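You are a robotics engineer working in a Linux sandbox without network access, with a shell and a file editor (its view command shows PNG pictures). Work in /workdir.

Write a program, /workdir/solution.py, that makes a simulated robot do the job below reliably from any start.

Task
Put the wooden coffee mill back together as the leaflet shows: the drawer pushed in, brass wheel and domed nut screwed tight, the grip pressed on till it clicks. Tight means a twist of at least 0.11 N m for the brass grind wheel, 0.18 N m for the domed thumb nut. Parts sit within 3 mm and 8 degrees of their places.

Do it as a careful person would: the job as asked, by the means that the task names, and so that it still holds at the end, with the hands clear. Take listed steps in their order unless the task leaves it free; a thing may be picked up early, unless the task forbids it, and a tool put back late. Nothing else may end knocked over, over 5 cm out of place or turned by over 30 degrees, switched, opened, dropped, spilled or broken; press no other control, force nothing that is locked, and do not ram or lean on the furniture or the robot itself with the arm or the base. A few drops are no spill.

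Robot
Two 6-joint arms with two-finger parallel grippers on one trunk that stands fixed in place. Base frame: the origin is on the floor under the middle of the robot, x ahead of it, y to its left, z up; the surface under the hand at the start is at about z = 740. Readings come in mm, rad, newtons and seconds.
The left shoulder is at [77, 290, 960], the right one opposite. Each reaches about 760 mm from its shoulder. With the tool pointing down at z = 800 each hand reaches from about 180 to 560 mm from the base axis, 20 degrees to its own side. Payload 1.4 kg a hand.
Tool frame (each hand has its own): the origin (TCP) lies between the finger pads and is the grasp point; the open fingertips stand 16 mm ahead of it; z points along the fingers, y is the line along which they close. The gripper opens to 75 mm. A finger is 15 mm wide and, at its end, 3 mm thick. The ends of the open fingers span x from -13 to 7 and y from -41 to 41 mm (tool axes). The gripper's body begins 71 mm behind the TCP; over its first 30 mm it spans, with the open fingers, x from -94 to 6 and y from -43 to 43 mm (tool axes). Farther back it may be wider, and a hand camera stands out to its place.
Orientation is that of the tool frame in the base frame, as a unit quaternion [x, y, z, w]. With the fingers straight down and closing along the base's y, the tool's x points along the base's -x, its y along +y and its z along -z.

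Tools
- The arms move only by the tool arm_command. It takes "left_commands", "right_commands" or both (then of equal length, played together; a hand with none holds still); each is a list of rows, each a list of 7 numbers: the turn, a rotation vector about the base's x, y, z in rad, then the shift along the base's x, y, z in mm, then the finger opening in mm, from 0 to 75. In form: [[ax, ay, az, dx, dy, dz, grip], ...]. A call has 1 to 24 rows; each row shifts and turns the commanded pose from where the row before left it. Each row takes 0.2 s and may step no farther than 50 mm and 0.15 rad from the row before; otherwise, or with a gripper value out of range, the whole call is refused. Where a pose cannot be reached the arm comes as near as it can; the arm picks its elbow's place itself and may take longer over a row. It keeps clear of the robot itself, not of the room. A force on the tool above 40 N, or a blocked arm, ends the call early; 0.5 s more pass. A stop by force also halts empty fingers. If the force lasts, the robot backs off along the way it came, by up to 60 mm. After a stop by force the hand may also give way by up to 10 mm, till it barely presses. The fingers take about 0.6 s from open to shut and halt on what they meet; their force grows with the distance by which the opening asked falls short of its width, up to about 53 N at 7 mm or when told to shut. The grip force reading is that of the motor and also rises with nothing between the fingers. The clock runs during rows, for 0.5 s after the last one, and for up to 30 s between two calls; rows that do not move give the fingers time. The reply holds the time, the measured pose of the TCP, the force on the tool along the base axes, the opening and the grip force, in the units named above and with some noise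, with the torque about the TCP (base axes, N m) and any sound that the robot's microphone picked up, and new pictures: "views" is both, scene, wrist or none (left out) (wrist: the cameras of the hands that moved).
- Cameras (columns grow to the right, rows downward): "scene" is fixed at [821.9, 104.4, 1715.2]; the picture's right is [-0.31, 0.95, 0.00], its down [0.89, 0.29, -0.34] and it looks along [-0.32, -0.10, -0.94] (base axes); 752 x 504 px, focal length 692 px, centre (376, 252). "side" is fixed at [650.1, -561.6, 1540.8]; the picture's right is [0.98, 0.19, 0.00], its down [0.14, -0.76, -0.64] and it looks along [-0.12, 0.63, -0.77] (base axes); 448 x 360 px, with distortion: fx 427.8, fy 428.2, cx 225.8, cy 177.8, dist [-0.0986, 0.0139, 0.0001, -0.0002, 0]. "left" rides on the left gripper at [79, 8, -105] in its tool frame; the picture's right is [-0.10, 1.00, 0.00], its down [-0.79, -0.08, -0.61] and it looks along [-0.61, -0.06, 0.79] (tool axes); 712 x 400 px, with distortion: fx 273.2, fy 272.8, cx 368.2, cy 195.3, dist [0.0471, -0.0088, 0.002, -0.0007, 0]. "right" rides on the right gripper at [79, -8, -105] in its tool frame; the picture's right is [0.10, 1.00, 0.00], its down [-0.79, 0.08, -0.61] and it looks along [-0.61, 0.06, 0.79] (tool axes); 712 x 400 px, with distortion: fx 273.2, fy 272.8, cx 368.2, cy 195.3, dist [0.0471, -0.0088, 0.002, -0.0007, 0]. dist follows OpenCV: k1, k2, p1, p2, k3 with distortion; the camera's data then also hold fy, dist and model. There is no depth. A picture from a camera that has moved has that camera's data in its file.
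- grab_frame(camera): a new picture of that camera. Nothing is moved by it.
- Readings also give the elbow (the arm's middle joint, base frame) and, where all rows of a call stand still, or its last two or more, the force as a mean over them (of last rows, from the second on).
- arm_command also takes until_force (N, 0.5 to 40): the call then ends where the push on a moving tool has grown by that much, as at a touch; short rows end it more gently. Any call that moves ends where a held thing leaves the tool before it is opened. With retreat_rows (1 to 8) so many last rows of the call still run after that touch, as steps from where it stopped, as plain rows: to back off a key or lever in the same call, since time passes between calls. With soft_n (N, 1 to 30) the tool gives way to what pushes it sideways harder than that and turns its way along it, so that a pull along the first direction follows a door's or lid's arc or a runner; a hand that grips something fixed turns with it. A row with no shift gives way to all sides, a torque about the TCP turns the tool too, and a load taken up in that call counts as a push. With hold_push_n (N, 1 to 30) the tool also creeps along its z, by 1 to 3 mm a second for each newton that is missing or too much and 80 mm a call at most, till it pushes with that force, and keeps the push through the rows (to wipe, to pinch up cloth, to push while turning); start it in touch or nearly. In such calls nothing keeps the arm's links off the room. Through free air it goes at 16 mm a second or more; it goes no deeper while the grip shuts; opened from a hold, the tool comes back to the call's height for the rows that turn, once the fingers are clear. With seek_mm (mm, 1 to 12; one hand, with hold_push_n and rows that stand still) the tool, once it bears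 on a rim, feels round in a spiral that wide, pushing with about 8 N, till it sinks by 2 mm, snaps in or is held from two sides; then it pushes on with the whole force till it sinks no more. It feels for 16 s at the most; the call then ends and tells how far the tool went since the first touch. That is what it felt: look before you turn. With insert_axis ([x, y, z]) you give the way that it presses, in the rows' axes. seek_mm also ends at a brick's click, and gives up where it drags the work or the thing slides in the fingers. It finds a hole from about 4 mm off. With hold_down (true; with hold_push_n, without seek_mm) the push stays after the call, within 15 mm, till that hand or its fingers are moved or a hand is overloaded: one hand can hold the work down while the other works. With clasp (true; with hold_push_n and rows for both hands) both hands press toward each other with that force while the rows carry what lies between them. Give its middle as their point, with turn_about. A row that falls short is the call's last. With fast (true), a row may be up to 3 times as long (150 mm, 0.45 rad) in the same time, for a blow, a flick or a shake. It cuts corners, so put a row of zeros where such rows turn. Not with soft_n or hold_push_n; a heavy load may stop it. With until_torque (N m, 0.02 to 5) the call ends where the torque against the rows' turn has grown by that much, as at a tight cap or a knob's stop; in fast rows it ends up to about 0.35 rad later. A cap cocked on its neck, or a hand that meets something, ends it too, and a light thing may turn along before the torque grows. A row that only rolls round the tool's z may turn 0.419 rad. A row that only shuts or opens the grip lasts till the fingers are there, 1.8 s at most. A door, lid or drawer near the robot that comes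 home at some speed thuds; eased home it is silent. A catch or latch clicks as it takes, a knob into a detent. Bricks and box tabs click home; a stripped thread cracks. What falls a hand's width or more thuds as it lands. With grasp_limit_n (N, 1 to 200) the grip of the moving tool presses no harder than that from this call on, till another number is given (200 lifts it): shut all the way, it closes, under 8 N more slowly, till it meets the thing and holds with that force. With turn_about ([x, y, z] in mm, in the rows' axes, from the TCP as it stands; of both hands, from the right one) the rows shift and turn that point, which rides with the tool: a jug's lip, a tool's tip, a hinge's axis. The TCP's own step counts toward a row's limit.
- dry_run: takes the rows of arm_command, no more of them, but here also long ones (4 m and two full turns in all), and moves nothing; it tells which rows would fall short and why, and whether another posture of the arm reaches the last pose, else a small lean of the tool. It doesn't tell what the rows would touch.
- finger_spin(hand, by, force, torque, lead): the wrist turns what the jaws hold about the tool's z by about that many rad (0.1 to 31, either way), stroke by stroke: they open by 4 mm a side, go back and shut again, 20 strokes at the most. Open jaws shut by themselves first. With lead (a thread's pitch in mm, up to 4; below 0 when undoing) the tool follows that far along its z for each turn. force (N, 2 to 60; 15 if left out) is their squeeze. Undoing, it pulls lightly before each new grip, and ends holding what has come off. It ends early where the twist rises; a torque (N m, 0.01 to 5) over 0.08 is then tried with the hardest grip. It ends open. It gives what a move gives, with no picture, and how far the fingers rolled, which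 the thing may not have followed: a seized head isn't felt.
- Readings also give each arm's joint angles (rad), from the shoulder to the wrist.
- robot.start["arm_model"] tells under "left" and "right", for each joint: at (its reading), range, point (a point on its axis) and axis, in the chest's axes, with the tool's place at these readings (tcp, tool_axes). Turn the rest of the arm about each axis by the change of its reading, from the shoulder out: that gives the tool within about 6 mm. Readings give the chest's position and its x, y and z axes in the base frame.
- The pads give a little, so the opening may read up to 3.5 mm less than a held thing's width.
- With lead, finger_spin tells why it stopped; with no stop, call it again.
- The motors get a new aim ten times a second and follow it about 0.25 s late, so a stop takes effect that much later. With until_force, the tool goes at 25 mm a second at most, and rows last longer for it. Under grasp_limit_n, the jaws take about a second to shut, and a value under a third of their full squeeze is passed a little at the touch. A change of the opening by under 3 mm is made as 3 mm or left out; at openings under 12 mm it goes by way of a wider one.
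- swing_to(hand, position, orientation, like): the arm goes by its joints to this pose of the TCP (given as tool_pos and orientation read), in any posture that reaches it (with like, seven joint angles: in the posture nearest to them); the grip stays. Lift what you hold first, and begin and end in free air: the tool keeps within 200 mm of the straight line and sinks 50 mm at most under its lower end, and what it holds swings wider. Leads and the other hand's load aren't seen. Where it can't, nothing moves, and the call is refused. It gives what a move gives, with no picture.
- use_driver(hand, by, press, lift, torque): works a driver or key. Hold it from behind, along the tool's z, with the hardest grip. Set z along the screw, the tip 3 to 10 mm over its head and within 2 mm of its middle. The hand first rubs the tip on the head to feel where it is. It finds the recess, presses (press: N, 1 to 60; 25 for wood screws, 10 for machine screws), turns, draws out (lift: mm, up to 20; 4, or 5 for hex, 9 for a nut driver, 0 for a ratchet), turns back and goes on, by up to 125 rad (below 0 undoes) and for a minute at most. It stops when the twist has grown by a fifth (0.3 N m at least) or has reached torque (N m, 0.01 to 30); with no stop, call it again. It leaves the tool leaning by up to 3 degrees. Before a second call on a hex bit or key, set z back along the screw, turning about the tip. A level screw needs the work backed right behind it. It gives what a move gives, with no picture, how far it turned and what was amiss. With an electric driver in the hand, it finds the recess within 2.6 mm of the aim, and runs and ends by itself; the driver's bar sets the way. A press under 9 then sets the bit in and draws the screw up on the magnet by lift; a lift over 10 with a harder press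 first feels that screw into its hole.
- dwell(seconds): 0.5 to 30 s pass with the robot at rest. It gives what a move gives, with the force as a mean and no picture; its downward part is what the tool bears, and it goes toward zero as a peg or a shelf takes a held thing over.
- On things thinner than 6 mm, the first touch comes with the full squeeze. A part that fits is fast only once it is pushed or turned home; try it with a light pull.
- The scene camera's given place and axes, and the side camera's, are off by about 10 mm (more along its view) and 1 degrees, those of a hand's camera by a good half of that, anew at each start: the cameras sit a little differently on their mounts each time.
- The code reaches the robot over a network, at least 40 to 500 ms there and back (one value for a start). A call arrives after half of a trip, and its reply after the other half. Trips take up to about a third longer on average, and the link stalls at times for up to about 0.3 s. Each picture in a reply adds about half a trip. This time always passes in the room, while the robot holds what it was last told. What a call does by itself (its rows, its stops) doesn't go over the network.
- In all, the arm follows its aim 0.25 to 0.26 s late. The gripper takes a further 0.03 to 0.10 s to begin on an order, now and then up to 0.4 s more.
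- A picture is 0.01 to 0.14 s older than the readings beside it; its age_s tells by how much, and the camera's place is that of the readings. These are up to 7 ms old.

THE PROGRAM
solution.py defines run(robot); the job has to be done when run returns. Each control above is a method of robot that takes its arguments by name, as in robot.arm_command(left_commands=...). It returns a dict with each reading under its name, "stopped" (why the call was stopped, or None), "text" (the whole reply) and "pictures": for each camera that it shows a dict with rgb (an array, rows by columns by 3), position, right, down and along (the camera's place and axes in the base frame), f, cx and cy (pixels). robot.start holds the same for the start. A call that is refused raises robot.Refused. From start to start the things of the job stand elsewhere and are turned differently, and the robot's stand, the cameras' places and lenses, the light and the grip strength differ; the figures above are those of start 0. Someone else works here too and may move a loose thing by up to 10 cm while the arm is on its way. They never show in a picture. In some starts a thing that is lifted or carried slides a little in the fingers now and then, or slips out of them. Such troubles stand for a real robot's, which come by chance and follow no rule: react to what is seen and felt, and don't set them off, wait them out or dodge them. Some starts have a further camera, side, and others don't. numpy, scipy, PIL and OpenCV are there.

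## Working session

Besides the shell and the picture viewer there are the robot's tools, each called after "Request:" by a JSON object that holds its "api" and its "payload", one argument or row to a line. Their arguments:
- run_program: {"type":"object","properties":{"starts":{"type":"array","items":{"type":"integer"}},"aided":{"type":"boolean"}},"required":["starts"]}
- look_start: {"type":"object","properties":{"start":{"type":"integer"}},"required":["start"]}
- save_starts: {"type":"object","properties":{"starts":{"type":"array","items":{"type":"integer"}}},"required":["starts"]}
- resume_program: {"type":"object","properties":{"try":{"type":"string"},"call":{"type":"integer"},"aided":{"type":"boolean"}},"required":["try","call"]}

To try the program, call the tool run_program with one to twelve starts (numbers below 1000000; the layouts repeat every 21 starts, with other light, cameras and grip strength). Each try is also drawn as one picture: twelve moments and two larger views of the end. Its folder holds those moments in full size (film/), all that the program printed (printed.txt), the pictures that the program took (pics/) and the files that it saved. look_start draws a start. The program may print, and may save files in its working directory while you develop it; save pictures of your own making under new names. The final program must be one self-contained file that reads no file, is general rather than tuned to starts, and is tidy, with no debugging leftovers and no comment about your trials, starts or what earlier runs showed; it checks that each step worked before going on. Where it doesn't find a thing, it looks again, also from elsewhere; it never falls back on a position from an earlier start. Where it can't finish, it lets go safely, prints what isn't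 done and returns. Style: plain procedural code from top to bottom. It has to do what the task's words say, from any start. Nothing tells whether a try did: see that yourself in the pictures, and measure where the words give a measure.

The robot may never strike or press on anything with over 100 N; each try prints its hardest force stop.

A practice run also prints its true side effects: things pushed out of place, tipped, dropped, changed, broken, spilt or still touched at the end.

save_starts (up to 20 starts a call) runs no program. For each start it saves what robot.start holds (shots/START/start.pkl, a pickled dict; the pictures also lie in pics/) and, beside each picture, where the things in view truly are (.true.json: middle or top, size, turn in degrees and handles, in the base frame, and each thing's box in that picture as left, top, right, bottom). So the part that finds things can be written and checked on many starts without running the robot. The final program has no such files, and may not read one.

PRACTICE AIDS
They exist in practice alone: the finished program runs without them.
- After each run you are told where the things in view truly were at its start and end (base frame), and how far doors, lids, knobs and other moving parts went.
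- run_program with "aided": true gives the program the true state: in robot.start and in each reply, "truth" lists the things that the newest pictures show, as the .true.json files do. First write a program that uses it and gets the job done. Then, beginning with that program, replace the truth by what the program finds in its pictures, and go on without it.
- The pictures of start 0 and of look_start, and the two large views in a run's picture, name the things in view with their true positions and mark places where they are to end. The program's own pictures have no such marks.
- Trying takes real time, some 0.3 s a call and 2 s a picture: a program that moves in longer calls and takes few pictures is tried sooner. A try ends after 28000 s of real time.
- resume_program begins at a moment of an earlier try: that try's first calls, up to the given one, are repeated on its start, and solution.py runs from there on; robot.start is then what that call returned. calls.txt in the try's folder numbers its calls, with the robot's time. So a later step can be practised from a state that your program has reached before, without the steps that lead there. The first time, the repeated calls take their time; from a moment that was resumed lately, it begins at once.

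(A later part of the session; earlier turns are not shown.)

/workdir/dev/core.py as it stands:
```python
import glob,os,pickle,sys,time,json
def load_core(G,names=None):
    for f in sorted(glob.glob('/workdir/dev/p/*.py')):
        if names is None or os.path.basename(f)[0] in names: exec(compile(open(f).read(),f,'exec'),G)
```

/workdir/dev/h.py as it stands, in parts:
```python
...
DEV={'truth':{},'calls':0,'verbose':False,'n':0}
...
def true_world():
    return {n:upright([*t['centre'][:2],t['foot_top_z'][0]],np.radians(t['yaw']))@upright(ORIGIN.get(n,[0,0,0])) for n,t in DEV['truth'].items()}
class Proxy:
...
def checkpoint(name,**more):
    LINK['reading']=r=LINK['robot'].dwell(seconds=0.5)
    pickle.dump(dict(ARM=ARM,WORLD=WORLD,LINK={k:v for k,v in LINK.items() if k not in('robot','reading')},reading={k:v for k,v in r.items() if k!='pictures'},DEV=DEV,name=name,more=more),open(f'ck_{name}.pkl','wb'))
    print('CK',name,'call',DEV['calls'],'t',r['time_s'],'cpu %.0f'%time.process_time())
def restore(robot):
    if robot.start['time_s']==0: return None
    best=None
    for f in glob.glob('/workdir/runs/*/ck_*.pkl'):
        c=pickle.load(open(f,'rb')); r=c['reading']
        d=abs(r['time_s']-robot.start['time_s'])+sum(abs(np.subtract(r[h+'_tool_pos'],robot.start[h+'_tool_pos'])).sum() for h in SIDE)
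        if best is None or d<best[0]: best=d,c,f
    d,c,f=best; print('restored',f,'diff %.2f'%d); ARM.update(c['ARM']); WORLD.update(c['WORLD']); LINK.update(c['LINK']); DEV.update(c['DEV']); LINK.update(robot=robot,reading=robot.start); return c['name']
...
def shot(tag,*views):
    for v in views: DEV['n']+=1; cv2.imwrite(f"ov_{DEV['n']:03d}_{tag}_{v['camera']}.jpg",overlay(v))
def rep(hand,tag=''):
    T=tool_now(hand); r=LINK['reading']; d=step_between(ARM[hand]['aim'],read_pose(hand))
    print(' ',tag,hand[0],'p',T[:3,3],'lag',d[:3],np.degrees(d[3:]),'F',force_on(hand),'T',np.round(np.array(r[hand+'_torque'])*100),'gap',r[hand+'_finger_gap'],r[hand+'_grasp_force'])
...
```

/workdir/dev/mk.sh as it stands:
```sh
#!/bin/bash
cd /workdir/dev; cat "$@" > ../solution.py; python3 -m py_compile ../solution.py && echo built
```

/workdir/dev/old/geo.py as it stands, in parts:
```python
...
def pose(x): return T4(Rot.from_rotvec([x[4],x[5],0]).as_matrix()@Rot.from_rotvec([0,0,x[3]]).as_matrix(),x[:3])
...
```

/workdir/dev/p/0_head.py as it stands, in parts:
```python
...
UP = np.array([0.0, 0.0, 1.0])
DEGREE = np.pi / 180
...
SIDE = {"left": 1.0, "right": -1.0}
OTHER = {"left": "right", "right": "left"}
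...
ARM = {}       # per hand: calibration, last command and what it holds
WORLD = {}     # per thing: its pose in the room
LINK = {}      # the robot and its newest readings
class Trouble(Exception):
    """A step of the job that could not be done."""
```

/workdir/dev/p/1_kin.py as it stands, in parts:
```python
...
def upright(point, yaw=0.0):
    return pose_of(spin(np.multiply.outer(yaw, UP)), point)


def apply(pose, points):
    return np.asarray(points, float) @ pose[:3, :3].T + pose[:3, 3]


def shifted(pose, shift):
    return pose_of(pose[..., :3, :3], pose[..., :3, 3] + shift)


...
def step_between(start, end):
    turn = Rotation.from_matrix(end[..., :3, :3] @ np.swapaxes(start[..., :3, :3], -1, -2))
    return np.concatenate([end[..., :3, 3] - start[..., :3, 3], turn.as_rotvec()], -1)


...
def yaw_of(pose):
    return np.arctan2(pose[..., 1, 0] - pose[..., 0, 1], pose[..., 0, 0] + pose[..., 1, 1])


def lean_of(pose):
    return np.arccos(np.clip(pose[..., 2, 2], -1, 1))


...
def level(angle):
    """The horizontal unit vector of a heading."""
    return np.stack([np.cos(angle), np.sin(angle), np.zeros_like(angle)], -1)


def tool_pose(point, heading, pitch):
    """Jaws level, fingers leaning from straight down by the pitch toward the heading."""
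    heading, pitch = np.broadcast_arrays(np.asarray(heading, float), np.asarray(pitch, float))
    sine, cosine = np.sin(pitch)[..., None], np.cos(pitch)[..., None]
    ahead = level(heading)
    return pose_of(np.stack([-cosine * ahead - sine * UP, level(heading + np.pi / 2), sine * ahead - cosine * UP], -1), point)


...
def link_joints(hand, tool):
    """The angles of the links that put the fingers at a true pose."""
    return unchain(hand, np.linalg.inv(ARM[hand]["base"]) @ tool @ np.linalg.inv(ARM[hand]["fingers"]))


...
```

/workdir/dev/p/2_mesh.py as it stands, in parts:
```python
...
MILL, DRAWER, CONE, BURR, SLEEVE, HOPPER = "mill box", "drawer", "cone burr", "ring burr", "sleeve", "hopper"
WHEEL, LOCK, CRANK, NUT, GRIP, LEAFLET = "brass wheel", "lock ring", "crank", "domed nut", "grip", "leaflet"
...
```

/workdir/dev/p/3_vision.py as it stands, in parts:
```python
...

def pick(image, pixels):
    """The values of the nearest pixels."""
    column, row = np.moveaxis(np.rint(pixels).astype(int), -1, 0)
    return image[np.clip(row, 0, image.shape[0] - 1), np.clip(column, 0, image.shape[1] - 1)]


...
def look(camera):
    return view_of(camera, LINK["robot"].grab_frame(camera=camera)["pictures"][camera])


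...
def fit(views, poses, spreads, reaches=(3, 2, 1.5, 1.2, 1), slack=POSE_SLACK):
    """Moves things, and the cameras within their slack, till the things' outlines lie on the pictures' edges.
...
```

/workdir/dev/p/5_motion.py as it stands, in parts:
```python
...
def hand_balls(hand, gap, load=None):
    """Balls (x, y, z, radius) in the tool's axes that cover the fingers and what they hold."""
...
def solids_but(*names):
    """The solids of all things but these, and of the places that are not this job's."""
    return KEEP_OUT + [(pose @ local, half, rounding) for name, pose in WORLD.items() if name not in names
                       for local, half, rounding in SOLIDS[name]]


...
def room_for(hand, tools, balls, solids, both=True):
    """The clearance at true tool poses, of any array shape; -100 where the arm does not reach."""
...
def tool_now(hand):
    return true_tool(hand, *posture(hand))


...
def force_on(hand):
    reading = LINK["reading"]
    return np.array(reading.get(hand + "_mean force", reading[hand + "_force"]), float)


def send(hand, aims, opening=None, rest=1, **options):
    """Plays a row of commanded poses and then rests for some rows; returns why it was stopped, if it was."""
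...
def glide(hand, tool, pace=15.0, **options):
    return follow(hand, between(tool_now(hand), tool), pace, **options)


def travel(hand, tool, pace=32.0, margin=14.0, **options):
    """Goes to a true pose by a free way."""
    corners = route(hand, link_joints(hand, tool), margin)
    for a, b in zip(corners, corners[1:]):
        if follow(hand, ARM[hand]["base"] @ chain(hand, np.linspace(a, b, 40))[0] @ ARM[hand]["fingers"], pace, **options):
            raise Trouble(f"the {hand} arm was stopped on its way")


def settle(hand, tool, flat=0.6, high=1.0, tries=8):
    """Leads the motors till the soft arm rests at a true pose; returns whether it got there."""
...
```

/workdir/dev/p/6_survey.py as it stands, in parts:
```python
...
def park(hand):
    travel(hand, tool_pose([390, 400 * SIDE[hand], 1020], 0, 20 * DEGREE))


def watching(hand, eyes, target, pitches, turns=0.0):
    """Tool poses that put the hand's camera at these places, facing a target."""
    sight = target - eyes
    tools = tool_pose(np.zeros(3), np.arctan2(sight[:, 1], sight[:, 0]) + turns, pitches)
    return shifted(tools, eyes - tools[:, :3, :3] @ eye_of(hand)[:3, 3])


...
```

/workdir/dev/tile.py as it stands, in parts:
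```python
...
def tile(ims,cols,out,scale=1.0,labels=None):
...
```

```bash
cd /workdir/dev; cat p/5_motion.py p/6_survey.py; cat h.py; cat e5.py
```

```text
# ---------------------------------------------------------------- keeping clear

def hand_balls(hand, gap, load=None):
    """Balls (x, y, z, radius) in the tool's axes that cover the fingers and what they hold."""
    balls = [(x, side * (gap / 2 + thick), z, thick + 0.5) for side in (1, -1)
             for back, thick, z in ((-8, 1.2, 14), (-14, 2, 7), (-19, 2.6, -1), (-24, 3.5, -11), (-29, 5.5, -23), (-36, 8.5, -38), (-48, 11.5, -55))
             for x in np.linspace(back, 6 - thick, 4)]
    if load is not None:
        name, hold = load
        points = SHAPES[name]["points"]
        points = points[np.unique(points // (EXTENT[name] / 4) @ [1, 99, 9999], return_index=True)[1]]
        balls += [(*point, 0.0) for point in apply(hold, points)]
    return np.array(balls)


def arm_balls(hand, links, balls):
    """Centres and radii of balls that cover an arm, with these further ones on its tool, for each row of joints."""
    tool, (root, knee, bend, cuff, palm, under) = chain(hand, links)
    body = ([(x, y, -86, 17) for x in (-9, -44, -79) for y in (-31, 0, 31)] + [(-44, 0, z, 33) for z in (-110, -135, -160, -180)]
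            + [(x, 4 * SIDE[hand], -115, 9) for x in (0, 20, 40, 60)] + [(84, 8 * SIDE[hand], -111, 17)])
    balls, tool = np.r_[body, balls], tool @ ARM[hand]["fingers"]
    share = np.linspace(0, 1, 11)[:, None]
    centres = np.concatenate([balls[:, :3] @ np.swapaxes(tool[:, :3, :3], 1, 2) + tool[:, None, :3, 3],
                              root[:, None] + share * (knee - root)[:, None], bend[:, None] + (0.15 + 0.85 * share) * (cuff - bend)[:, None],
                              np.stack([knee, cuff, palm - 55 * under, cuff - 45 * under], 1)], 1)
    return apply(ARM[hand]["base"], centres), np.r_[balls[:, 3], np.full(22, 27.0), 45, 42, 38, 30]


def solids_but(*names):
    """The solids of all things but these, and of the places that are not this job's."""
    return KEEP_OUT + [(pose @ local, half, rounding) for name, pose in WORLD.items() if name not in names
                       for local, half, rounding in SOLIDS[name]]


def distance_to(solids, points):
    """How far each point lies outside of the nearest solid."""
    nearest = np.full(points.shape[:-1], np.inf)
    for pose, half, rounding in solids:
        x, y, z = np.moveaxis(abs((points - pose[:3, 3]) @ pose[:3, :3]) - half + [rounding, rounding, 0], -1, 0)
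        flat = np.hypot(np.maximum(x, 0), np.maximum(y, 0)) + np.minimum(np.maximum(x, y), 0) - rounding
        nearest = np.minimum(nearest, np.hypot(np.maximum(flat, 0), np.maximum(z, 0)) + np.minimum(np.maximum(flat, z), 0))
    return nearest


def clearance(hand, links, balls, solids, both=True):
    """The least distance from the arm to the solids, the table and the other arm, for each row of joints.

    The fingers and their load may come down to the table.
    """
    centres, radii = arm_balls(hand, links, balls)
    room = np.minimum(distance_to(solids, centres), centres[..., 2] - TABLE + np.where(radii < 9, 8, 0)) - radii
    if both:
        other = OTHER[hand]
        others, other_radii = arm_balls(other, link_joints(other, tool_now(other))[None], hand_balls(other, gap_of(other))[1::4])
        apart = cdist(centres.reshape(-1, 3), others[0]) - other_radii
        room = np.minimum(room, apart.min(1).reshape(room.shape) - radii - 6)
    return room.min(1)


def room_for(hand, tools, balls, solids, both=True):
    """The clearance at true tool poses, of any array shape; -100 where the arm does not reach."""
    links = link_joints(hand, tools.reshape(-1, 4, 4))
    left = range_left(hand, links)
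    room, within = np.full(len(links), -100.0), np.where(left > 0)[0]
    for part in np.array_split(within, len(within) // 400 + 1):
        if len(part):
            room[part] = np.minimum(clearance(hand, links[part], balls, solids, both), 4 + 200 * left[part])
    return room.reshape(tools.shape[:-2])


def route(hand, goal, margin):
    """Corners of a way in joint space from where the arm is to the goal's joints."""
    arm = ARM[hand]
    balls, solids = hand_balls(hand, gap_of(hand), arm["load"]), solids_but(*(arm["load"] or ())[:1])
    start = link_joints(hand, tool_now(hand))
    ends = np.array([start, goal])
    end_room = np.minimum(clearance(hand, ends, balls, solids), margin) - 1

    def passable(a, b):
        links = a + (b - a) * np.linspace(0, 1, int(abs(b - a).max() / 0.025) + 2)[:, None]
        needed = np.minimum((end_room + 50 * abs(links[:, None] - ends).max(2)).min(1), margin)
        return (clearance(hand, links, balls, solids) >= needed).all()

    random = np.random.default_rng(0)
    trees, way = ([[start]], [[goal]]), [start, goal] if passable(start, goal) else None
    for turn in range(1500):
        if way:
            break
        near, far = trees[turn % 2], trees[1 - turn % 2]
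        wander = 0.15 + turn / 600
        corner = near[random.integers(len(near))][-1] + wander * (random.normal(0, [0.5, 1, 1, 1, 0.6, 0.6]) - [0, 0.6, 0, 0, 0, 0])
        branch = min(near, key=lambda path: abs(path[-1] - corner).sum())
        if range_left(hand, corner) > 0 and clearance(hand, corner[None], balls, solids)[0] > margin and passable(branch[-1], corner):
            near.append(branch + [corner])
            for other in sorted(far, key=lambda path: abs(path[-1] - corner).sum())[:2]:
                if not way and passable(corner, other[-1]):
                    way = (near[-1] + other[::-1])[::1 - 2 * (turn % 2)]
    if not way:
        raise Trouble(f"the {hand} arm finds no free way")
    corners = way[:1]
    while len(way) > 1:
        way = way[next(k for k in range(len(way) - 1, 0, -1) if k == 1 or passable(way[0], way[k])):]
        corners.append(way[0])
    return corners


# ---------------------------------------------------------------- moving

def read_pose(hand):
    reading = LINK["reading"]
    return pose_of(Rotation.from_quat(reading[hand + "_orientation"]).as_matrix(), reading[hand + "_tool_pos"])


def posture(hand):
    """The motors' angles, and by how much they trail their aim."""
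    joints = unchain(hand, read_pose(hand))
    return joints, unchain(hand, ARM[hand]["aim"]) - joints


def tool_now(hand):
    return true_tool(hand, *posture(hand))


def gap_of(hand):
    return float(np.clip(LINK["reading"][hand + "_finger_gap"], 0, 75))


def force_on(hand):
    reading = LINK["reading"]
    return np.array(reading.get(hand + "_mean force", reading[hand + "_force"]), float)


def send(hand, aims, opening=None, rest=1, **options):
    """Plays a row of commanded poses and then rests for some rows; returns why it was stopped, if it was."""
    arm = ARM[hand]
    if opening is not None:
        arm["opening"] = float(np.clip(opening, 0, 75))
    aims = np.array([arm["aim"], *aims])
    steps = np.r_[step_between(aims[:-1], aims[1:]) if len(aims) > 1 else np.zeros((0, 6)), np.zeros((rest, 6))]
    rows = [[*step[3:], *step[:3], arm["opening"]] for step in steps.tolist()]
    arm["aim"], stopped = aims[-1], None
    for part in np.array_split(np.array(rows), -(-len(rows) // 24)):
        LINK["reading"] = LINK["robot"].arm_command(**{hand + "_commands": part.tolist()}, **options)
        stopped = LINK["reading"]["stopped"]
        if stopped:
            arm["aim"] = read_pose(hand)
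            break
    if arm["load"]:
        WORLD[arm["load"][0]] = tool_now(hand) @ arm["load"][1]
    return stopped


def paced(poses, pace, turn=0.11):
    """Picks rows from a fine row of poses: they ease in and out, and none is longer than pace (mm) or turn."""
    steps = step_between(poses[:-1], poses[1:])
    length = np.r_[0, np.cumsum(np.maximum(np.linalg.norm(steps[:, :3], axis=1) / pace, np.linalg.norm(steps[:, 3:], axis=1) / turn) + 1e-9)]
    count = int(np.ceil(length[-1] + min(2.5, 2 * length[-1])))
    speed = np.minimum(np.minimum(np.arange(1, count + 1), np.arange(count, 0, -1)), 3)
    at = np.interp(np.cumsum(speed) / speed.sum() * length[-1], length, np.arange(len(poses)))
    index = np.minimum(at.astype(int), len(steps) - 1)
    return nudged(poses[index], steps[index] * (at - index)[:, None])


def between(start, end, count=12):
    return nudged(start, np.linspace(0, 1, count)[:, None] * step_between(start, end))


def aims_for(hand, tools, push=None):
    """The motors' angles for true poses, led by what it takes to bear the load and to push (N, N m) at the tool."""
    arm = ARM[hand]
    motors = motor_joints(hand, link_joints(hand, tools))
    wrench = np.r_[0, 0, WEIGHT.get(arm["load"][0], 0) if arm["load"] else 0, 0, 0, 0] + (0 if push is None else push)
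    return motors + (jacobian(hand, motors) @ wrench[..., None])[..., 0] / STIFFNESS


def follow(hand, tools, pace=20.0, push=None, **options):
    """Moves through a fine row of true poses, which begins where the tool is."""
    aims = aims_for(hand, tools, push)
    aims += FRICTION * np.clip(np.gradient(aims, axis=0) * len(aims) / (2 * FRICTION), -1, 1)
    aims += np.linspace(1, 0, len(aims))[:, None] * (unchain(hand, ARM[hand]["aim"]) - aims[0])
    return send(hand, paced(chain(hand, aims)[0], pace), **options)


def glide(hand, tool, pace=15.0, **options):
    return follow(hand, between(tool_now(hand), tool), pace, **options)


def travel(hand, tool, pace=32.0, margin=14.0, **options):
    """Goes to a true pose by a free way."""
    corners = route(hand, link_joints(hand, tool), margin)
    for a, b in zip(corners, corners[1:]):
        if follow(hand, ARM[hand]["base"] @ chain(hand, np.linspace(a, b, 40))[0] @ ARM[hand]["fingers"], pace, **options):
            raise Trouble(f"the {hand} arm was stopped on its way")


def settle(hand, tool, flat=0.6, high=1.0, tries=8):
    """Leads the motors till the soft arm rests at a true pose; returns whether it got there."""
    for attempt in range(tries + 1):
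        now = tool_now(hand)
        miss = step_between(now, tool)
        if np.hypot(*miss[:2]) < flat and abs(miss[2]) < high and np.linalg.norm(miss[3:]) < 0.8 * DEGREE:
            return True
        if attempt < tries:
            aim = unchain(hand, ARM[hand]["aim"])
            change = link_joints(hand, tool) - link_joints(hand, now)
            lead = aim - aims_for(hand, now)
            loose = np.clip(FRICTION - lead * np.sign(change), 0, 2 * FRICTION) * np.clip(change / (0.5 * FRICTION), -1, 1)
            send(hand, paced(chain(hand, np.linspace(aim, aim + change + 0.7 * loose, 6))[0], 15))
    return False


# ---------------------------------------------------------------- getting to know the room

def begin(robot):
    LINK.update(robot=robot, reading=robot.start)
    for hand in SIDE:
        ARM[hand] = {"mount": np.linalg.inv(read_pose(hand)) @ camera_pose(robot.start["pictures"][hand]),
                     "errors": USUAL_ERRORS, "base": base_of(hand, USUAL_ERRORS), "fingers": np.eye(4),
                     "aim": read_pose(hand), "opening": 75.0, "load": None}


def park(hand):
    travel(hand, tool_pose([390, 400 * SIDE[hand], 1020], 0, 20 * DEGREE))


def watching(hand, eyes, target, pitches, turns=0.0):
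    """Tool poses that put the hand's camera at these places, facing a target."""
    sight = target - eyes
    tools = tool_pose(np.zeros(3), np.arctan2(sight[:, 1], sight[:, 0]) + turns, pitches)
    return shifted(tools, eyes - tools[:, :3, :3] @ eye_of(hand)[:3, 3])


def calibration_views(hand, count=17):
    """Pictures of the work from postures that are as unlike as can be."""
    random, target = np.random.default_rng(1), WORLD[MILL][:3, 3] + 70 * UP
    eyes = random.uniform([370, 30, 830], [660, 340, 1060], (2500, 3)) * [1, SIDE[hand], 1]
    sight = target - eyes
    pitches = np.arctan2(np.hypot(*sight.T[:2]), -sight[:, 2]) + random.uniform(-38, -10, len(eyes)) * DEGREE
    tools = watching(hand, eyes, target, pitches, random.uniform(-0.45, 0.45, len(eyes)))
    tools = (tools @ upright(np.zeros(3), random.uniform(-0.25, 0.25, len(eyes))))[abs(pitches - 0.45) < 0.53]
    tools = tools[room_for(hand, tools, hand_balls(hand, 75), solids_but()) > 32]
    links = link_joints(hand, tools) * [1.5, 1, 1, 1, 1, 0.7]
    chosen = [0]
    while len(chosen) < count:
        chosen.append(int(cdist(links, links[chosen]).min(1).argmax()))
    views, last = [], chosen[0]
    while chosen:
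        last = chosen.pop(int(cdist(links[[last]], links[chosen]).argmin()))
        travel(hand, tools[last], margin=24, opening=(75, 45, 20)[len(views) % 3], rest=2)
        views.append(look(hand))
    park(hand)
    return views


def find_fingers(hand, views):
    """Finds where the fingers stand before the hand's camera."""
    fingers, camera = np.eye(4), mount_of(hand, ARM[hand]["errors"])
    trust = 1 / np.r_[1.5, 1.5, 1.5, np.full(3, 0.3 * DEGREE)] ** 2
    for reach in (6, 4, 3, 2, 1.5, 1.5):
        system, pull = np.diag(trust), -trust * step_between(np.eye(4), fingers)
        for view in views:
            view = {**view, "pose": camera}
            places = {side: np.linalg.inv(camera) @ pose for side, pose in finger_poses(fingers, view["gap"]).items()}
            for side, place in places.items():
                shape = {**FINGERS[side], "sharp": FINGERS[side]["sharp"] & False}
                index = outline(view, shape, place, [apply(places[-side], FINGERS[-side]["triangles"])])
                index = index[shape["points"][index, 2] > -35]
                if len(index) > 4:
                    points, offset, rate, weight = edge_rows(view, shape, camera @ place, index, reach)
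                    rows = np.c_[rate, np.cross(points, rate)]
                    system += rows.T @ (rows * weight[:, None]) / len(views)
                    pull += rows.T @ (weight * offset) / len(views)
        fingers = nudged(fingers, np.linalg.solve(system, pull))
    ARM[hand]["fingers"] = fingers


def survey():
    """Calibrates both arms and sets the room's frame level with the mill's foot; returns the pictures taken."""
    views = [view for hand in SIDE for view in calibration_views(hand)]
    agreeing = calibrate(views)
    for hand in SIDE:
        own = [view for view in views if view["camera"] == hand]
        if sum(count > 25 for view, count in zip(views, agreeing) if view["camera"] == hand) < 9:
            raise Trouble(f"the {hand} arm could not be calibrated")
        find_fingers(hand, own)
    views = [placed_view(view, view["pose"]) for view in views]

    mill, _ = best_place(views[::2], MILL, [WORLD[MILL] @ upright(np.zeros(3), turn) for turn in np.arange(-2, 3) * 2 * DEGREE],
                         grid(24, 3, np.arange(-12, 13, 3)))
    loose = np.r_[5, 5, 5, np.full(3, 2 * DEGREE)]
    poses, quality, _ = fit(views, {MILL: mill}, {MILL: loose}, (8, 6, 4, 3, 2, 2, 1.5, 1.2), POSE_SLACK / 4)
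    if quality[MILL][0] < 0.5:
        raise Trouble("the hand cameras do not find the mill")
    WORLD[MILL] = upright([*WORLD[MILL][:2, 3], TABLE], yaw_of(poses[MILL]))
    change = WORLD[MILL] @ np.linalg.inv(poses[MILL])
    for hand in SIDE:
        ARM[hand]["base"] = change @ ARM[hand]["base"]
    return [placed_view(view, change @ view["pose"]) for view in views]


# ================= DEV HARNESS
import pickle,glob,os,time,sys,traceback
np.set_printoptions(precision=1,suppress=True,linewidth=190)
NAMES={'table mill box':MILL,'grounds tray':DRAWER,'cone burr':CONE,'ring burr':BURR,'white sleeve':SLEEVE,'green hopper':HOPPER,'brass grind wheel':WHEEL,'red lock ring':LOCK,'black crank':CRANK,'domed thumb nut':NUT,'wooden crank grip':GRIP,'leaflet':LEAFLET}
ORIGIN={CRANK:[-38,0,0],DRAWER:[0,-23.6,0]}
DEV={'truth':{},'calls':0,'verbose':False,'n':0}
def note_truth(r):
    t=r.get('truth')
    if t:
        for x in (t['things'] if isinstance(t,dict) else t):
            if x['name'] in NAMES and not (x['name']=='leaflet' and x['centre'][1]<-400): DEV['truth'][NAMES[x['name']]]=x
def true_world():
    return {n:upright([*t['centre'][:2],t['foot_top_z'][0]],np.radians(t['yaw']))@upright(ORIGIN.get(n,[0,0,0])) for n,t in DEV['truth'].items()}
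class Proxy:
    def __init__(s,r): s.r=r; s.start=r.start; s.Refused=r.Refused; note_truth(r.start)
    def __getattr__(s,k):
        def f(**kw):
            DEV['calls']+=1; r=getattr(s.r,k)(**kw); note_truth(r)
            if r.get('stopped'): print('   [%d] STOP'%DEV['calls'],str(r['stopped'])[:200])
            ex={k:v for k,v in r.items() if k not in('pictures','text','truth','stopped','time_s','taken','stops so far','chest position','chest axes') and not k.startswith(('left_','right_')) and 'joints allow' not in k and 'stopped in' not in k}
            if ex: print('   [%d]'%DEV['calls'],str(ex)[:300])
            return r
        return f
def slim(v): return {k:x for k,x in v.items() if k not in('image','slope')}
def fat(v): v['image']=cv2.GaussianBlur(v['rgb'].astype(np.float32),(0,0),0.6); return v
def checkpoint(name,**more):
    LINK['reading']=r=LINK['robot'].dwell(seconds=0.5)
    pickle.dump(dict(ARM=ARM,WORLD=WORLD,LINK={k:v for k,v in LINK.items() if k not in('robot','reading')},reading={k:v for k,v in r.items() if k!='pictures'},DEV=DEV,name=name,more=more),open(f'ck_{name}.pkl','wb'))
    print('CK',name,'call',DEV['calls'],'t',r['time_s'],'cpu %.0f'%time.process_time())
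def restore(robot):
    if robot.start['time_s']==0: return None
    best=None
    for f in glob.glob('/workdir/runs/*/ck_*.pkl'):
        c=pickle.load(open(f,'rb')); r=c['reading']
        d=abs(r['time_s']-robot.start['time_s'])+sum(abs(np.subtract(r[h+'_tool_pos'],robot.start[h+'_tool_pos'])).sum() for h in SIDE)
        if best is None or d<best[0]: best=d,c,f
    d,c,f=best; print('restored',f,'diff %.2f'%d); ARM.update(c['ARM']); WORLD.update(c['WORLD']); LINK.update(c['LINK']); DEV.update(c['DEV']); LINK.update(robot=robot,reading=robot.start); return c['name']
def overlay(v,poses=None,g=0.7):
    poses=poses or WORLD; im=(255*(v['rgb'][...,::-1]/255.)**g).astype(np.uint8); im=cv2.resize(im,None,fx=2,fy=2,interpolation=cv2.INTER_CUBIC); inv=np.linalg.inv(v['pose'])
    for n,P in poses.items():
        i=seen_edges(v,n,P,{**WORLD,**poses})
        for p in to_pixels(v,apply(inv@P,SHAPES[n]['points'][i]))*2+.5: cv2.circle(im,(int(p[0]*8),int(p[1]*8)),7,(255,0,255),-1,cv2.LINE_AA,3)
    return im
def shot(tag,*views):
    for v in views: DEV['n']+=1; cv2.imwrite(f"ov_{DEV['n']:03d}_{tag}_{v['camera']}.jpg",overlay(v))
def rep(hand,tag=''):
    T=tool_now(hand); r=LINK['reading']; d=step_between(ARM[hand]['aim'],read_pose(hand))
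    print(' ',tag,hand[0],'p',T[:3,3],'lag',d[:3],np.degrees(d[3:]),'F',force_on(hand),'T',np.round(np.array(r[hand+'_torque'])*100),'gap',r[hand+'_finger_gap'],r[hand+'_grasp_force'])
def compare(names=None):
    T=true_world(); G=WORLD[MILL]@np.linalg.inv(T[MILL])
    for n in names or WORLD:
        if n in T and n in WORLD: print('   %-12s'%n,WORLD[n][:3,3],'err',WORLD[n][:3,3]-T[n][:3,3],'yaw %.1f/%.0f'%(np.degrees(yaw_of(WORLD[n])),DEV['truth'][n]['yaw']),'lean %.1f/%s'%(np.degrees(lean_of(WORLD[n])),DEV['truth'][n]['tilt']))
def jrep(h,tag=''):
    j,l=posture(h); r=LINK['reading']
    print(tag,'p',tool_now(h)[:3,3],'jlag',np.degrees(l),'F',force_on(h),'T',np.round(np.array(r[h+'_torque'])*100),'gap',r[h+'_finger_gap'],r[h+'_grasp_force'])
STANDING=np.r_[8,8,0.3,1e-3,1e-3,0.1]
def run(robot):
    robot=Proxy(robot); begin(robot)
    for h in SIDE: glide(h,tool_pose(tool_now(h)[:3,3]+[30,0,35],0,20*DEGREE),25)
    WORLD.update(true_world()); WORLD.setdefault(LEAFLET,upright([272,0,TABLE],np.pi/2))
    for h in SIDE: park(h)
    scene=look('scene'); WORLD.update(true_world())
    views=survey()
    pickle.dump([slim(v) for v in views+[scene]],open('views.pkl','wb'))
    for h in SIDE: e=ARM[h]['errors']; d=step_between(np.eye(4),ARM[h]['fingers']); print(h,np.degrees(e[OFFSET]),e[MOUNT][:3],'fingers',d[:3],np.degrees(d[3:]))
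    poses,q,_=fit(views,dict(WORLD),{n:STANDING for n in WORLD},(8,6,4,3,2,1.5,1.2),POSE_SLACK/4); WORLD.update(poses); print({k:round(v[0],2) for k,v in q.items()})
    compare(); shot('cal',*views[::6]); checkpoint('cal')
```

```bash
cd /workdir; ls runs | tail -40; cat runs/010_start1/printed.txt; cat dev/tile.py dev/lay.py
```

```text
002_start0
003_start3
004_start3
005_start3
005_start7
006_start1
006_start7
006_start8
007_start3
008_start1
008_start7
009_start1
009_start7
010_start1
010_start7
011_start7
012_start7
013_start7
014_start7
015_start1
016_start1
left [ 0.2  0.2  0.1  0.1 -0.2 -2.4] [ 2.3 -0.5 -0.8] fingers [ 0.4 -0.2  1. ] [0.  0.  0.2]
right [-0.3  0.4  0.2  1.2  1.2 -2. ] [-1.  -1.8  1.3] fingers [0.6 0.6 0.7] [-0.2  0.   0.4]
{'mill box': np.float64(0.78), 'cone burr': np.float64(0.83), 'ring burr': np.float64(0.88), 'sleeve': np.float64(0.92), 'hopper': np.float64(0.81), 'lock ring': np.float64(0.97), 'crank': np.float64(0.93), 'drawer': np.float64(0.76), 'brass wheel': np.float64(0.98), 'domed nut': np.float64(0.92), 'grip': np.float64(0.94), 'leaflet': np.float64(0.77)}
   mill box     [524.  -14.9 739.9] err [ 0.   0.1 -0.1] yaw 87.6/87 lean 0.0/0
   cone burr    [ 517.8 -150.   739.6] err [-0.2  0.  -0.4] yaw 117.1/118 lean 0.0/0
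   ring burr    [ 438.3 -157.4  739.9] err [ 0.3 -0.4 -0.1] yaw 74.6/74 lean 0.0/0
   sleeve       [ 528.1 -219.5  739.6] err [ 0.1 -0.5 -0.4] yaw 87.1/88 lean 0.0/0
   hopper       [ 437.5 -252.5  739.7] err [ 0.5 -0.5 -0.3] yaw 90.5/90 lean 0.1/0
   lock ring    [444.8 145.2 740.2] err [-1.2  0.2  0.2] yaw 84.0/80 lean 0.0/0
   crank        [530.5 119.3 740.3] err [-1.1  1.   0.3] yaw 65.5/66 lean 0.1/0
   drawer       [ 663.  -181.   739.6] err [-0.5 -0.  -0.4] yaw 21.6/21 lean 0.2/0
   brass wheel  [457.3  92.9 740.3] err [-0.7 -0.1  0.3] yaw 106.0/105 lean 0.0/0
   domed nut    [679.  117.5 740.3] err [0.  0.5 0.3] yaw 65.7/68 lean 0.0/0
   grip         [734.6 122.5 740.2] err [0.6 1.5 0.2] yaw 99.2/99 lean 0.0/0
   leaflet      [268.8   2.  742.6] err [-0.2 -0.   2.6] yaw 88.6/88 lean 0.3/0
CK cal call 76 t 145.3 cpu 25
import sys,cv2,numpy as np
def tile(ims,cols,out,scale=1.0,labels=None):
    h=max(i.shape[0] for i in ims); w=max(i.shape[1] for i in ims)
    rows=-(-len(ims)//cols); T=np.zeros((rows*h,cols*w,3),np.uint8)
    for k,im in enumerate(ims):
        im=im.copy()
        if labels: cv2.putText(im,str(labels[k]),(4,16),0,0.5,(0,255,255),1)
        T[k//cols*h:k//cols*h+im.shape[0],k%cols*w:k%cols*w+im.shape[1]]=im
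    if scale!=1: T=cv2.resize(T,None,fx=scale,fy=scale,interpolation=cv2.INTER_CUBIC if scale>1 else cv2.INTER_AREA)
    cv2.imwrite(out,T)
def gam(im,g=0.6): return (255*(im/255.)**g).astype(np.uint8)
if __name__=='__main__':
    cols=int(sys.argv[1]); sc=float(sys.argv[2]); g=float(sys.argv[3])
    tile([gam(cv2.imread(f),g) for f in sys.argv[4:]],cols,'/workdir/v/a.png',sc,[f.split('/')[-1][:-4] for f in sys.argv[4:]])
from core import *; load_core(globals())
import kin0
np.set_printoptions(precision=1,suppress=True,linewidth=170)
NAMES={'table mill box':MILL,'grounds tray':DRAWER,'cone burr':CONE,'ring burr':BURR,'white sleeve':SLEEVE,'green hopper':HOPPER,'brass grind wheel':WHEEL,'red lock ring':LOCK,'black crank':CRANK,'domed thumb nut':NUT,'wooden crank grip':GRIP,'leaflet':LEAFLET}
ORIGIN={CRANK:[-38,0,0],DRAWER:[0,-23.6,0]}
def true_world(T):
    return {NAMES[n]:upright([*t['centre'][:2],TABLE],np.radians(t['yaw']))@upright(ORIGIN.get(NAMES[n],[0,0,0])) for n,t in T.items() if n in NAMES}
def setup(i):
    WORLD.clear(); WORLD.update(true_world(kin0.truth(i))); r={}; WORLD.setdefault(LEAFLET,upright([272,WORLD[MILL][1,3]+7,TABLE],np.pi/2))
    for h in SIDE:
        e=USUAL_ERRORS.copy(); aim=tool_pose([400,430*SIDE[h],1000],0,.2)
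        ARM[h]=dict(errors=e,base=base_of(h,e),fingers=np.eye(4),aim=aim,load=None,opening=75,mount=pose_of(np.eye(3),[79,8*SIDE[h],-105]))
        r[h+'_orientation']=Rotation.from_matrix(aim[:3,:3]).as_quat(); r[h+'_tool_pos']=aim[:3,3]; r[h+'_finger_gap']=75
    LINK['reading']=r
if __name__=='__main__':
    G={CONE:(20,18),BURR:(10,44),SLEEVE:(12,16),WHEEL:(3,32),LOCK:(2,24),NUT:(3,26),GRIP:(20,29)}
    for i in range(20):
        setup(i); out=f'{i:2d} mill {WORLD[MILL][:2,3]} lf {WORLD[LEAFLET][:2,3]}'
        for n,(z,w) in G.items():
            best=[]
            for h in SIDE:
                H,P=np.meshgrid(np.radians(np.arange(-110,111,5)),np.radians(np.arange(25,61,5)))
                T=tool_pose(WORLD[n][:3,3]+[0,0,z],H,P)@upright([-3,0,-14])
                room=room_for(h,T,hand_balls(h,w+16),solids_but(n),False); k=np.unravel_index(room.argmax(),room.shape); best.append(((room>5).sum(),room[k],h[0],np.degrees(H[k]),np.degrees(P[k])))
            b=max(best); out+=' |%s %d %.0f %s'%(n.split()[-1][:4] if n!=CONE else 'cone',*b[:3])
        near=min((distance_to([(WORLD[n]@l,hf,r) for l,hf,r in SOLIDS[n]],WORLD[MILL][:3,3]+[0,0,7]),n) for n in WORLD if n!=MILL)
        print(out,'near %.0f %s'%near)
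```

View /workdir/start0/pics/000_scene.png

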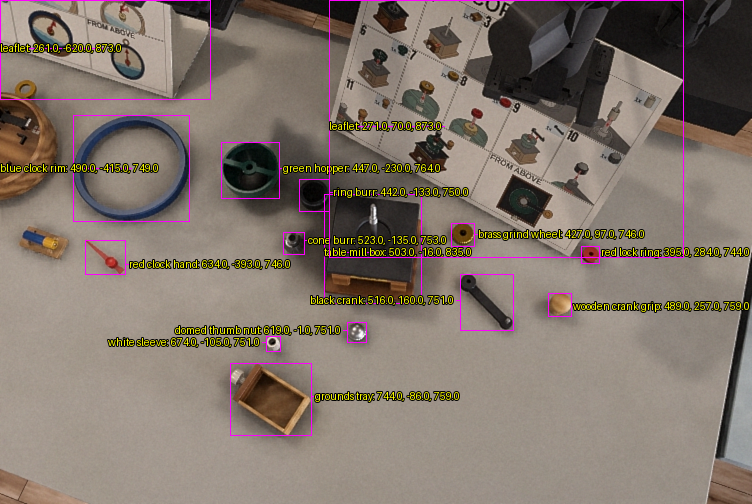

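```bash
cd /workdir/dev; sed -i 's/^def pick(image, pixels)/def values_at(image, pixels)/; s/\bpick(view\[/values_at(view[/g' p/3_vision.py; grep -n "pick(" p/*.py core.py; cat core.py
cat > p/7_handle.py <<'EOF'
# ---------------------------------------------------------------- taking and placing

CORNER = np.array([5.0, 0.0, 15.0])  # the lowest point of leaning fingers, in the tool's axes
# Per part: how far above its foot that corner takes it, and its width there.
GRASP = {CONE: (15.5, 18), BURR: (8, 44), SLEEVE: (7, 16), HOPPER: (41, 20), WHEEL: (3, 31), LOCK: (2, 24), CRANK: (8.5, 22),
         NUT: (3, 26), GRIP: (19, 29)}
# Per part: the height of its seat on the mill.
SEAT = {CONE: 85.0, BURR: 85.0, SLEEVE: 111.0, HOPPER: 85.0, WHEEL: 134.0, LOCK: 153.6, CRANK: 162.0, NUT: 178.0, GRIP: 169.4}
SPINDLE_TOP = 190.0
HEADINGS, PITCHES = np.meshgrid(np.arange(0, 360, 5) * DEGREE, np.arange(26, 57, 3) * DEGREE)
STANDING = np.r_[8, 8, 0.3, 1e-3, 1e-3, 0.1]
IN_HAND = np.r_[3, 3, 3, np.full(3, 3 * DEGREE)]


def grasp_pose(name, pose, heading, pitch):
    """The tool's pose for taking a part that stands at this pose, with the heading counted from the part's own."""
    return tool_pose(apply(pose, GRASP[name][0] * UP), yaw_of(pose) + heading, pitch) @ upright(-CORNER)


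def ease_of(hand, name, pose, lifts):
    """For each pitch and heading, how well the hand can hold a part at this pose and at some heights above it."""
    tools = grasp_pose(name, pose, HEADINGS, PITCHES)
    balls, solids = hand_balls(hand, GRASP[name][1] + 14), solids_but(name)
    room = np.min([room_for(hand, shifted(tools, lift * UP), balls, solids, False) for lift in lifts], axis=0)
    links = link_joints(hand, tools)
    ease = np.minimum(room, 6) * 3 + np.minimum(room, 20) - 8 * (links[..., 4] ** 2 + links[..., 5] ** 2) - 60 * (PITCHES - 0.72) ** 2
    if name == HOPPER:
        ease -= 30 * np.sin(HEADINGS) ** 2 + 1000 * (abs(np.sin(HEADINGS)) > 0.55)
    return np.where(room > 1, ease, -1000 + room)


def choose_grasp(name, seat, rise):
    """The hand, its pose for taking a part, and the part's pose on its seat as that hand best brings it there."""
    turns = {CRANK: [0], HOPPER: [0, 36]}.get(name, range(72))
    best = None
    for hand in SIDE:
        taking, placing = ease_of(hand, name, WORLD[name], (0, 40)), ease_of(hand, name, seat, (0, rise))
        ease = np.array([taking + np.roll(placing, -turn, axis=1) for turn in turns])
        turn, row, column = np.unravel_index(ease.argmax(), ease.shape)
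        if best is None or ease.max() > best[0]:
            best = (ease.max(), hand, grasp_pose(name, WORLD[name], HEADINGS[row, column], PITCHES[row, column]),
                    seat @ upright(np.zeros(3), HEADINGS[0, turns[turn]]))
    if best[0] < -500:
        raise Trouble(f"no hand can take the {name}")
    return best[1:]


def refit(views, spreads, reaches=(5, 4, 3, 2, 1.5, 1.2)):
    """Updates the poses of some things from pictures; returns the least share of an outline that was found."""
    poses, quality, _ = fit(views, {name: WORLD[name] for name in spreads}, spreads, reaches)
    WORLD.update(poses)
    return min(share for share, _ in quality.values())


def grip(hand, opening):
    send(hand, [], opening, rest=5)


def take(hand, name, tool):
    """Picks a standing part up, after a close look at where it stands."""
    arm, hold = ARM[hand], np.linalg.inv(tool) @ WORLD[name]
    travel(hand, shifted(tool, 40 * UP), opening=75, rest=2)
    view = look(hand)
    refit([view], {name: STANDING * [0.3, 0.3, 1, 1, 1, 1 if name in (HOPPER, CRANK) else 0.01]})
    shot('take', view)
    tool = WORLD[name] @ np.linalg.inv(hold)
    glide(hand, shifted(tool, 30 * UP), opening=GRASP[name][1] + 14, rest=3)
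    glide(hand, shifted(tool, 4 * UP), 10)
    glide(hand, tool, 3)
    settle(hand, tool, 1.0, 1.0, 4)
    rep(hand, 'at grasp %s' % (tool_now(hand) - tool)[:3, 3])
    grip(hand, 0)
    rep(hand, 'shut')
    arm["load"] = name, np.linalg.inv(tool_now(hand)) @ WORLD[name]
    glide(hand, shifted(tool, 40 * UP), 12)


def watch(hand, target, across):
    """Brings the hand's camera to where it sees a target from nearby, at about a right angle to a heading."""
    random = np.random.default_rng(2)
    bearings, slopes = random.uniform(-np.pi, np.pi, 1500), random.uniform(5, 40, 1500) * DEGREE
    distances = random.uniform(190, 280, 1500)
    eyes = target + distances[:, None] * (np.sin(slopes)[:, None] * UP - np.cos(slopes)[:, None] * level(bearings))
    tools = watching(hand, eyes, target, np.pi / 2 - slopes - random.uniform(18, 36, 1500) * DEGREE)
    links = link_joints(hand, tools)
    merit = (np.minimum(room_for(hand, tools, hand_balls(hand, 75), solids_but()), 45) - 60 * np.cos(bearings - across) ** 2
             - 0.1 * distances - 20 * abs(slopes - 0.3) - 8 * (links[:, 4] ** 2 + links[:, 5] ** 2))
    travel(hand, tools[merit.argmax()], opening=75, rest=2)


def heading_of(tool):
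    return np.arctan2(-tool[0, 1], tool[1, 1])


def inspect_hold(hand):
    """Finds, with both hand cameras, how the held part sits in the fingers and where the mill stands."""
    name = ARM[hand]["load"][0]
    views = [look(hand), look(OTHER[hand])]
    before = WORLD[name]
    share = refit(views, {name: IN_HAND * [1, 1, 1, 1, 1, 1 if name in (HOPPER, CRANK) else 0.01], MILL: STANDING * [0.1, 0.1, 1, 1, 1, 0.1]})
    ARM[hand]["load"] = name, np.linalg.inv(tool_now(hand)) @ WORLD[name]
    d = step_between(before, WORLD[name]); print('   hold', name, '%.2f' % share, d[:3], np.degrees(d[3:]), 'off axis', (WORLD[name] - WORLD[MILL])[:3, 3], 'lean %.1f' % np.degrees(lean_of(WORLD[name])))
    shot('hold', *views)
    return share


def tool_for(hand, pose):
    """The tool's pose that puts the held part at this pose."""
    return pose @ np.linalg.inv(ARM[hand]["load"][1])


EOF
cat > e8.py <<'EOF'
def seat_pose(name, height=None, yaw=0.0):
    return WORLD[MILL]@upright([0,0,SEAT[name] if height is None else height],yaw)
def tr(name):
    r=LINK['robot'].grab_frame(camera='scene'); T=true_world(); t=DEV['truth'][name]
    print('   TRUE',name,'rel',apply(np.linalg.inv(T[MILL]),T[name][:3,3]),'yaw',t['yaw'],'tilt',t['tilt'],'| mill',T[MILL][:3,3],DEV['truth'][MILL]['yaw'],'| est',apply(np.linalg.inv(WORLD[MILL]),WORLD[name][:3,3]))
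def stack(name):
    hand,tool,seat=choose_grasp(name,seat_pose(name),SPINDLE_TOP+10-SEAT[name]); yaw=yaw_of(seat)-yaw_of(WORLD[MILL])
    print(name,hand,'heading %.0f pitch %.0f'%(np.degrees(heading_of(tool)),np.degrees(np.arccos(-tool[2,2]))),'cpu %.0f'%time.process_time())
    take(hand,name,tool)
    travel(hand,tool_for(hand,seat_pose(name,SPINDLE_TOP+22,yaw)),20)
    glide(hand,tool_for(hand,seat_pose(name,SPINDLE_TOP+6,yaw)),6)
    watch(OTHER[hand],apply(WORLD[MILL],[0,0,SPINDLE_TOP-20]),heading_of(tool_now(hand)))
    inspect_hold(hand); tr(name)
    settle(hand,tool_for(hand,seat_pose(name,SPINDLE_TOP+4,yaw)),0.8,2,4)
    inspect_hold(hand)
    for z in np.r_[np.arange(SPINDLE_TOP-6,SEAT[name],-12),SEAT[name]]:
        glide(hand,tool_for(hand,seat_pose(name,z,yaw)),4)
        rel=apply(np.linalg.inv(WORLD[MILL]),WORLD[name][:3,3]); print('    z',z,rel,'lean %.1f'%np.degrees(lean_of(WORLD[name])),'F',force_on(hand))
        if rel[2]>z+8: break
    inspect_hold(hand); tr(name)
    ARM[hand]['load']=None; grip(hand,GRASP[name][1]+10)
    T=tool_now(hand); glide(hand,shifted(T,15*UP-25*level(heading_of(T))),8)
    tr(name); WORLD[name]=seat_pose(name,None,yaw)
    park(OTHER[hand])
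def run(robot):
    robot=Proxy(robot); restore(robot)
    for name in (CONE,BURR,SLEEVE,HOPPER):
        stack(name); checkpoint(name.split()[0])
EOF
./mk.sh p/*.py h.py e8.py
```

```text
import glob,os,pickle,sys,time,json
def load_core(G,names=None):
    for f in sorted(glob.glob('/workdir/dev/p/*.py')):
        if names is None or os.path.basename(f)[0] in names: exec(compile(open(f).read(),f,'exec'),G)
built
```

Request:
{"api": "resume_program", "payload": {
  "try": "010_start1",
  "call": 76,
  "aided": true
}}

```text
start 1: the program crashed; ended at 209 s after 38 calls; force stops 0; side effects: none; picture: runs/017_start1/film.png
truly, at the start (base frame, mm): table mill box middle [524.0, -15.0, 835.0], turned 87.0 degrees; cone burr middle [518.0, -150.0, 753.0], turned 118.0 degrees; ring burr middle [438.0, -157.0, 750.0], turned 74.0 degrees; white sleeve middle [528.0, -219.0, 751.0], turned 88.0 degrees; green hopper middle [437.0, -252.0, 764.0], turned 90.0 degrees; red lock ring middle [446.0, 145.0, 744.0], turned 80.0 degrees; black crank middle [547.0, 153.0, 751.0], turned 66.0 degrees; grounds tray middle [655.0, -159.0, 759.0], turned 21.0 degrees; brass grind wheel middle [458.0, 93.0, 746.0], turned 105.0 degrees; domed thumb nut middle [679.0, 117.0, 751.0], turned 68.0 degrees; wooden crank grip middle [734.0, 121.0, 759.0], turned 99.0 degrees; leaflet middle [261.0, -620.0, 873.0], turned 90.0 degrees; blue clock rim middle [490.0, -415.0, 749.0], turned 90.0 degrees; deck board middle [380.0, 730.0, 747.0], turned 180.0 degrees; tide clock case middle [515.0, -620.0, 760.0], turned 90.0 degrees
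truly, at the end (base frame, mm): table mill box middle [524.0, -15.0, 835.0], turned 87.0 degrees; cone burr middle [524.0, -15.0, 838.0], turned 143.0 degrees; ring burr middle [438.0, -157.0, 750.0], turned 74.0 degrees; white sleeve middle [528.0, -219.0, 751.0], turned 88.0 degrees; green hopper middle [437.0, -252.0, 764.0], turned 90.0 degrees; red lock ring middle [446.0, 145.0, 744.0], turned 80.0 degrees; black crank middle [547.0, 153.0, 751.0], turned 66.0 degrees; grounds tray middle [655.0, -159.0, 759.0], turned 21.0 degrees; brass grind wheel middle [458.0, 93.0, 746.0], turned 105.0 degrees; domed thumb nut middle [679.0, 117.0, 751.0], turned 68.0 degrees; wooden crank grip middle [734.0, 121.0, 759.0], turned 99.0 degrees; leaflet middle [269.0, 2.0, 873.0], turned 88.0 degrees; red clock hand middle [633.0, -393.0, 746.0], turned 160.0 degrees; blue clock rim middle [490.0, -415.0, 749.0], turned 90.0 degrees; deck board middle [380.0, 730.0, 747.0], turned 180.0 degrees
restored /workdir/runs/010_start1/ck_cal.pkl diff 0.80
cone burr right heading 12 pitch 41 cpu 1
  at grasp [ 0.7 -0.6  0.5] r p [ 511.9 -151.2  770.3] lag [1.1 0.  2.4] [ 0.3 -0.1 -0.1] F [-0.4  0.  -0.4] T [ 0. -2. -2.] gap 31.8 0.1
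  shut r p [ 512.3 -151.1  770.3] lag [1.5 0.  2.5] [ 0.4 -0.3 -0.2] F [ 0.3 -0.1  0.1] T [ 2.  0. -2.] gap 15.9 54.1
   hold cone burr 0.83 [ 0.4 -1.1  0.2] [0.2 0.2 0. ] off axis [  0.6   0.2 194.7] lean 0.3
   TRUE cone burr rel [  0.1  -1.  194. ] yaw 142.0 tilt 0 | mill [524. -15. 740.] 87.0 | est [  0.3  -0.6 194.7]
   hold cone burr 0.81 [0.3 0.  0.1] [ 0.2 -0.1 -0. ] off axis [  0.    1.  197.7] lean 0.4
    z 184.0 [ -0.8   0.3 180.8] lean 0.2 F [ 0.   0.3 -0.9]
    z 172.0 [ -0.6   0.2 171.6] lean 0.1 F [-0.1  0.  -1.2]
    z 160.0 [ -0.1   0.6 158.2] lean 0.1 F [-0.3  0.2  0.3]
    z 148.0 [ -1.   -1.1 147.9] lean 0.1 F [ 1.4  1.4 -0.4]
    z 136.0 [ -0.1  -0.5 136.6] lean 0.2 F [-0.8  0.2 -0.5]
    z 124.0 [ -0.7  -0.9 125.4] lean 0.1 F [ 0.5 -0.1 -0.5]
    z 112.0 [ -0.2  -0.6 113.6] lean 0.3 F [0.3 0.6 0.5]
    z 100.0 [  0.1  -0.6 101.2] lean 0.3 F [1.6 0.3 0. ]
    z 88.0 [-0.2 -0.7 89.3] lean 0.3 F [-0.1  0.8 -0.6]
    z 85.0 [-0.  -0.6 86.7] lean 0.3 F [0.3 0.5 0.2]
   hold cone burr 0.58 [ 0.1 -0.1 -0.6] [-0.5 -1.4 -0. ] off axis [-0.6 -0.2 86.2] lean 1.7
   TRUE cone burr rel [-0.  0. 85.] yaw 143.0 tilt 0 | mill [524. -15. 740.] 87.0 | est [-0.2  0.6 86.2]
   TRUE cone burr rel [-0.  0. 85.] yaw 143.0 tilt 0 | mill [524. -15. 740.] 87.0 | est [-0.2  0.6 86.2]
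CK cone call 114 t 208.7 cpu 2
ring burr left heading -60 pitch 41 cpu 3
Traceback (most recent call last):
  File "solution.py", line 1147, in run
    stack(name); checkpoint(name.split()[0])
    ~~~~~^^^^^^
  File "solution.py", line 1128, in stack
    take(hand,name,tool)
    ~~~~^^^^^^^^^^^^^^^^
  File "solution.py", line 1015, in take
    travel(hand, shifted(tool, 40 * UP), opening=75, rest=2)
    ~~~~~~^^^^^^^^^^^^^^^^^^^^^^^^^^^^^^^^^^^^^^^^^^^^^^^^^^
  File "solution.py", line 843, in travel
    corners = route(hand, link_joints(hand, tool), margin)
  File "solution.py", line 752, in route
    raise Trouble(f"the {hand} arm finds no free way")
<run_path>.Trouble: the left arm finds no free way
```

```bash
cd /workdir/runs/017_start1; ls; python3 ../../dev/tile.py 2 0.55 1 ov_*hold* | head; python3 - <<'EOF'
import glob,cv2,sys
sys.path.insert(0,'/workdir/dev')
from tile import tile
fs=sorted(glob.glob('ov_*hold*'))
tile([cv2.imread(f)[100:700,400:1050][::-1,::-1] for f in fs[2:6]],4,'/workdir/v/a.png',0.65)
EOF
```

```text
calls.txt
ck_cone.pkl
film
film.png
ov_007_take_right.jpg
ov_008_hold_right.jpg
ov_009_hold_left.jpg
ov_010_hold_right.jpg
ov_011_hold_left.jpg
ov_012_hold_right.jpg
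ov_013_hold_left.jpg
pics
printed.txt
solution.py
```

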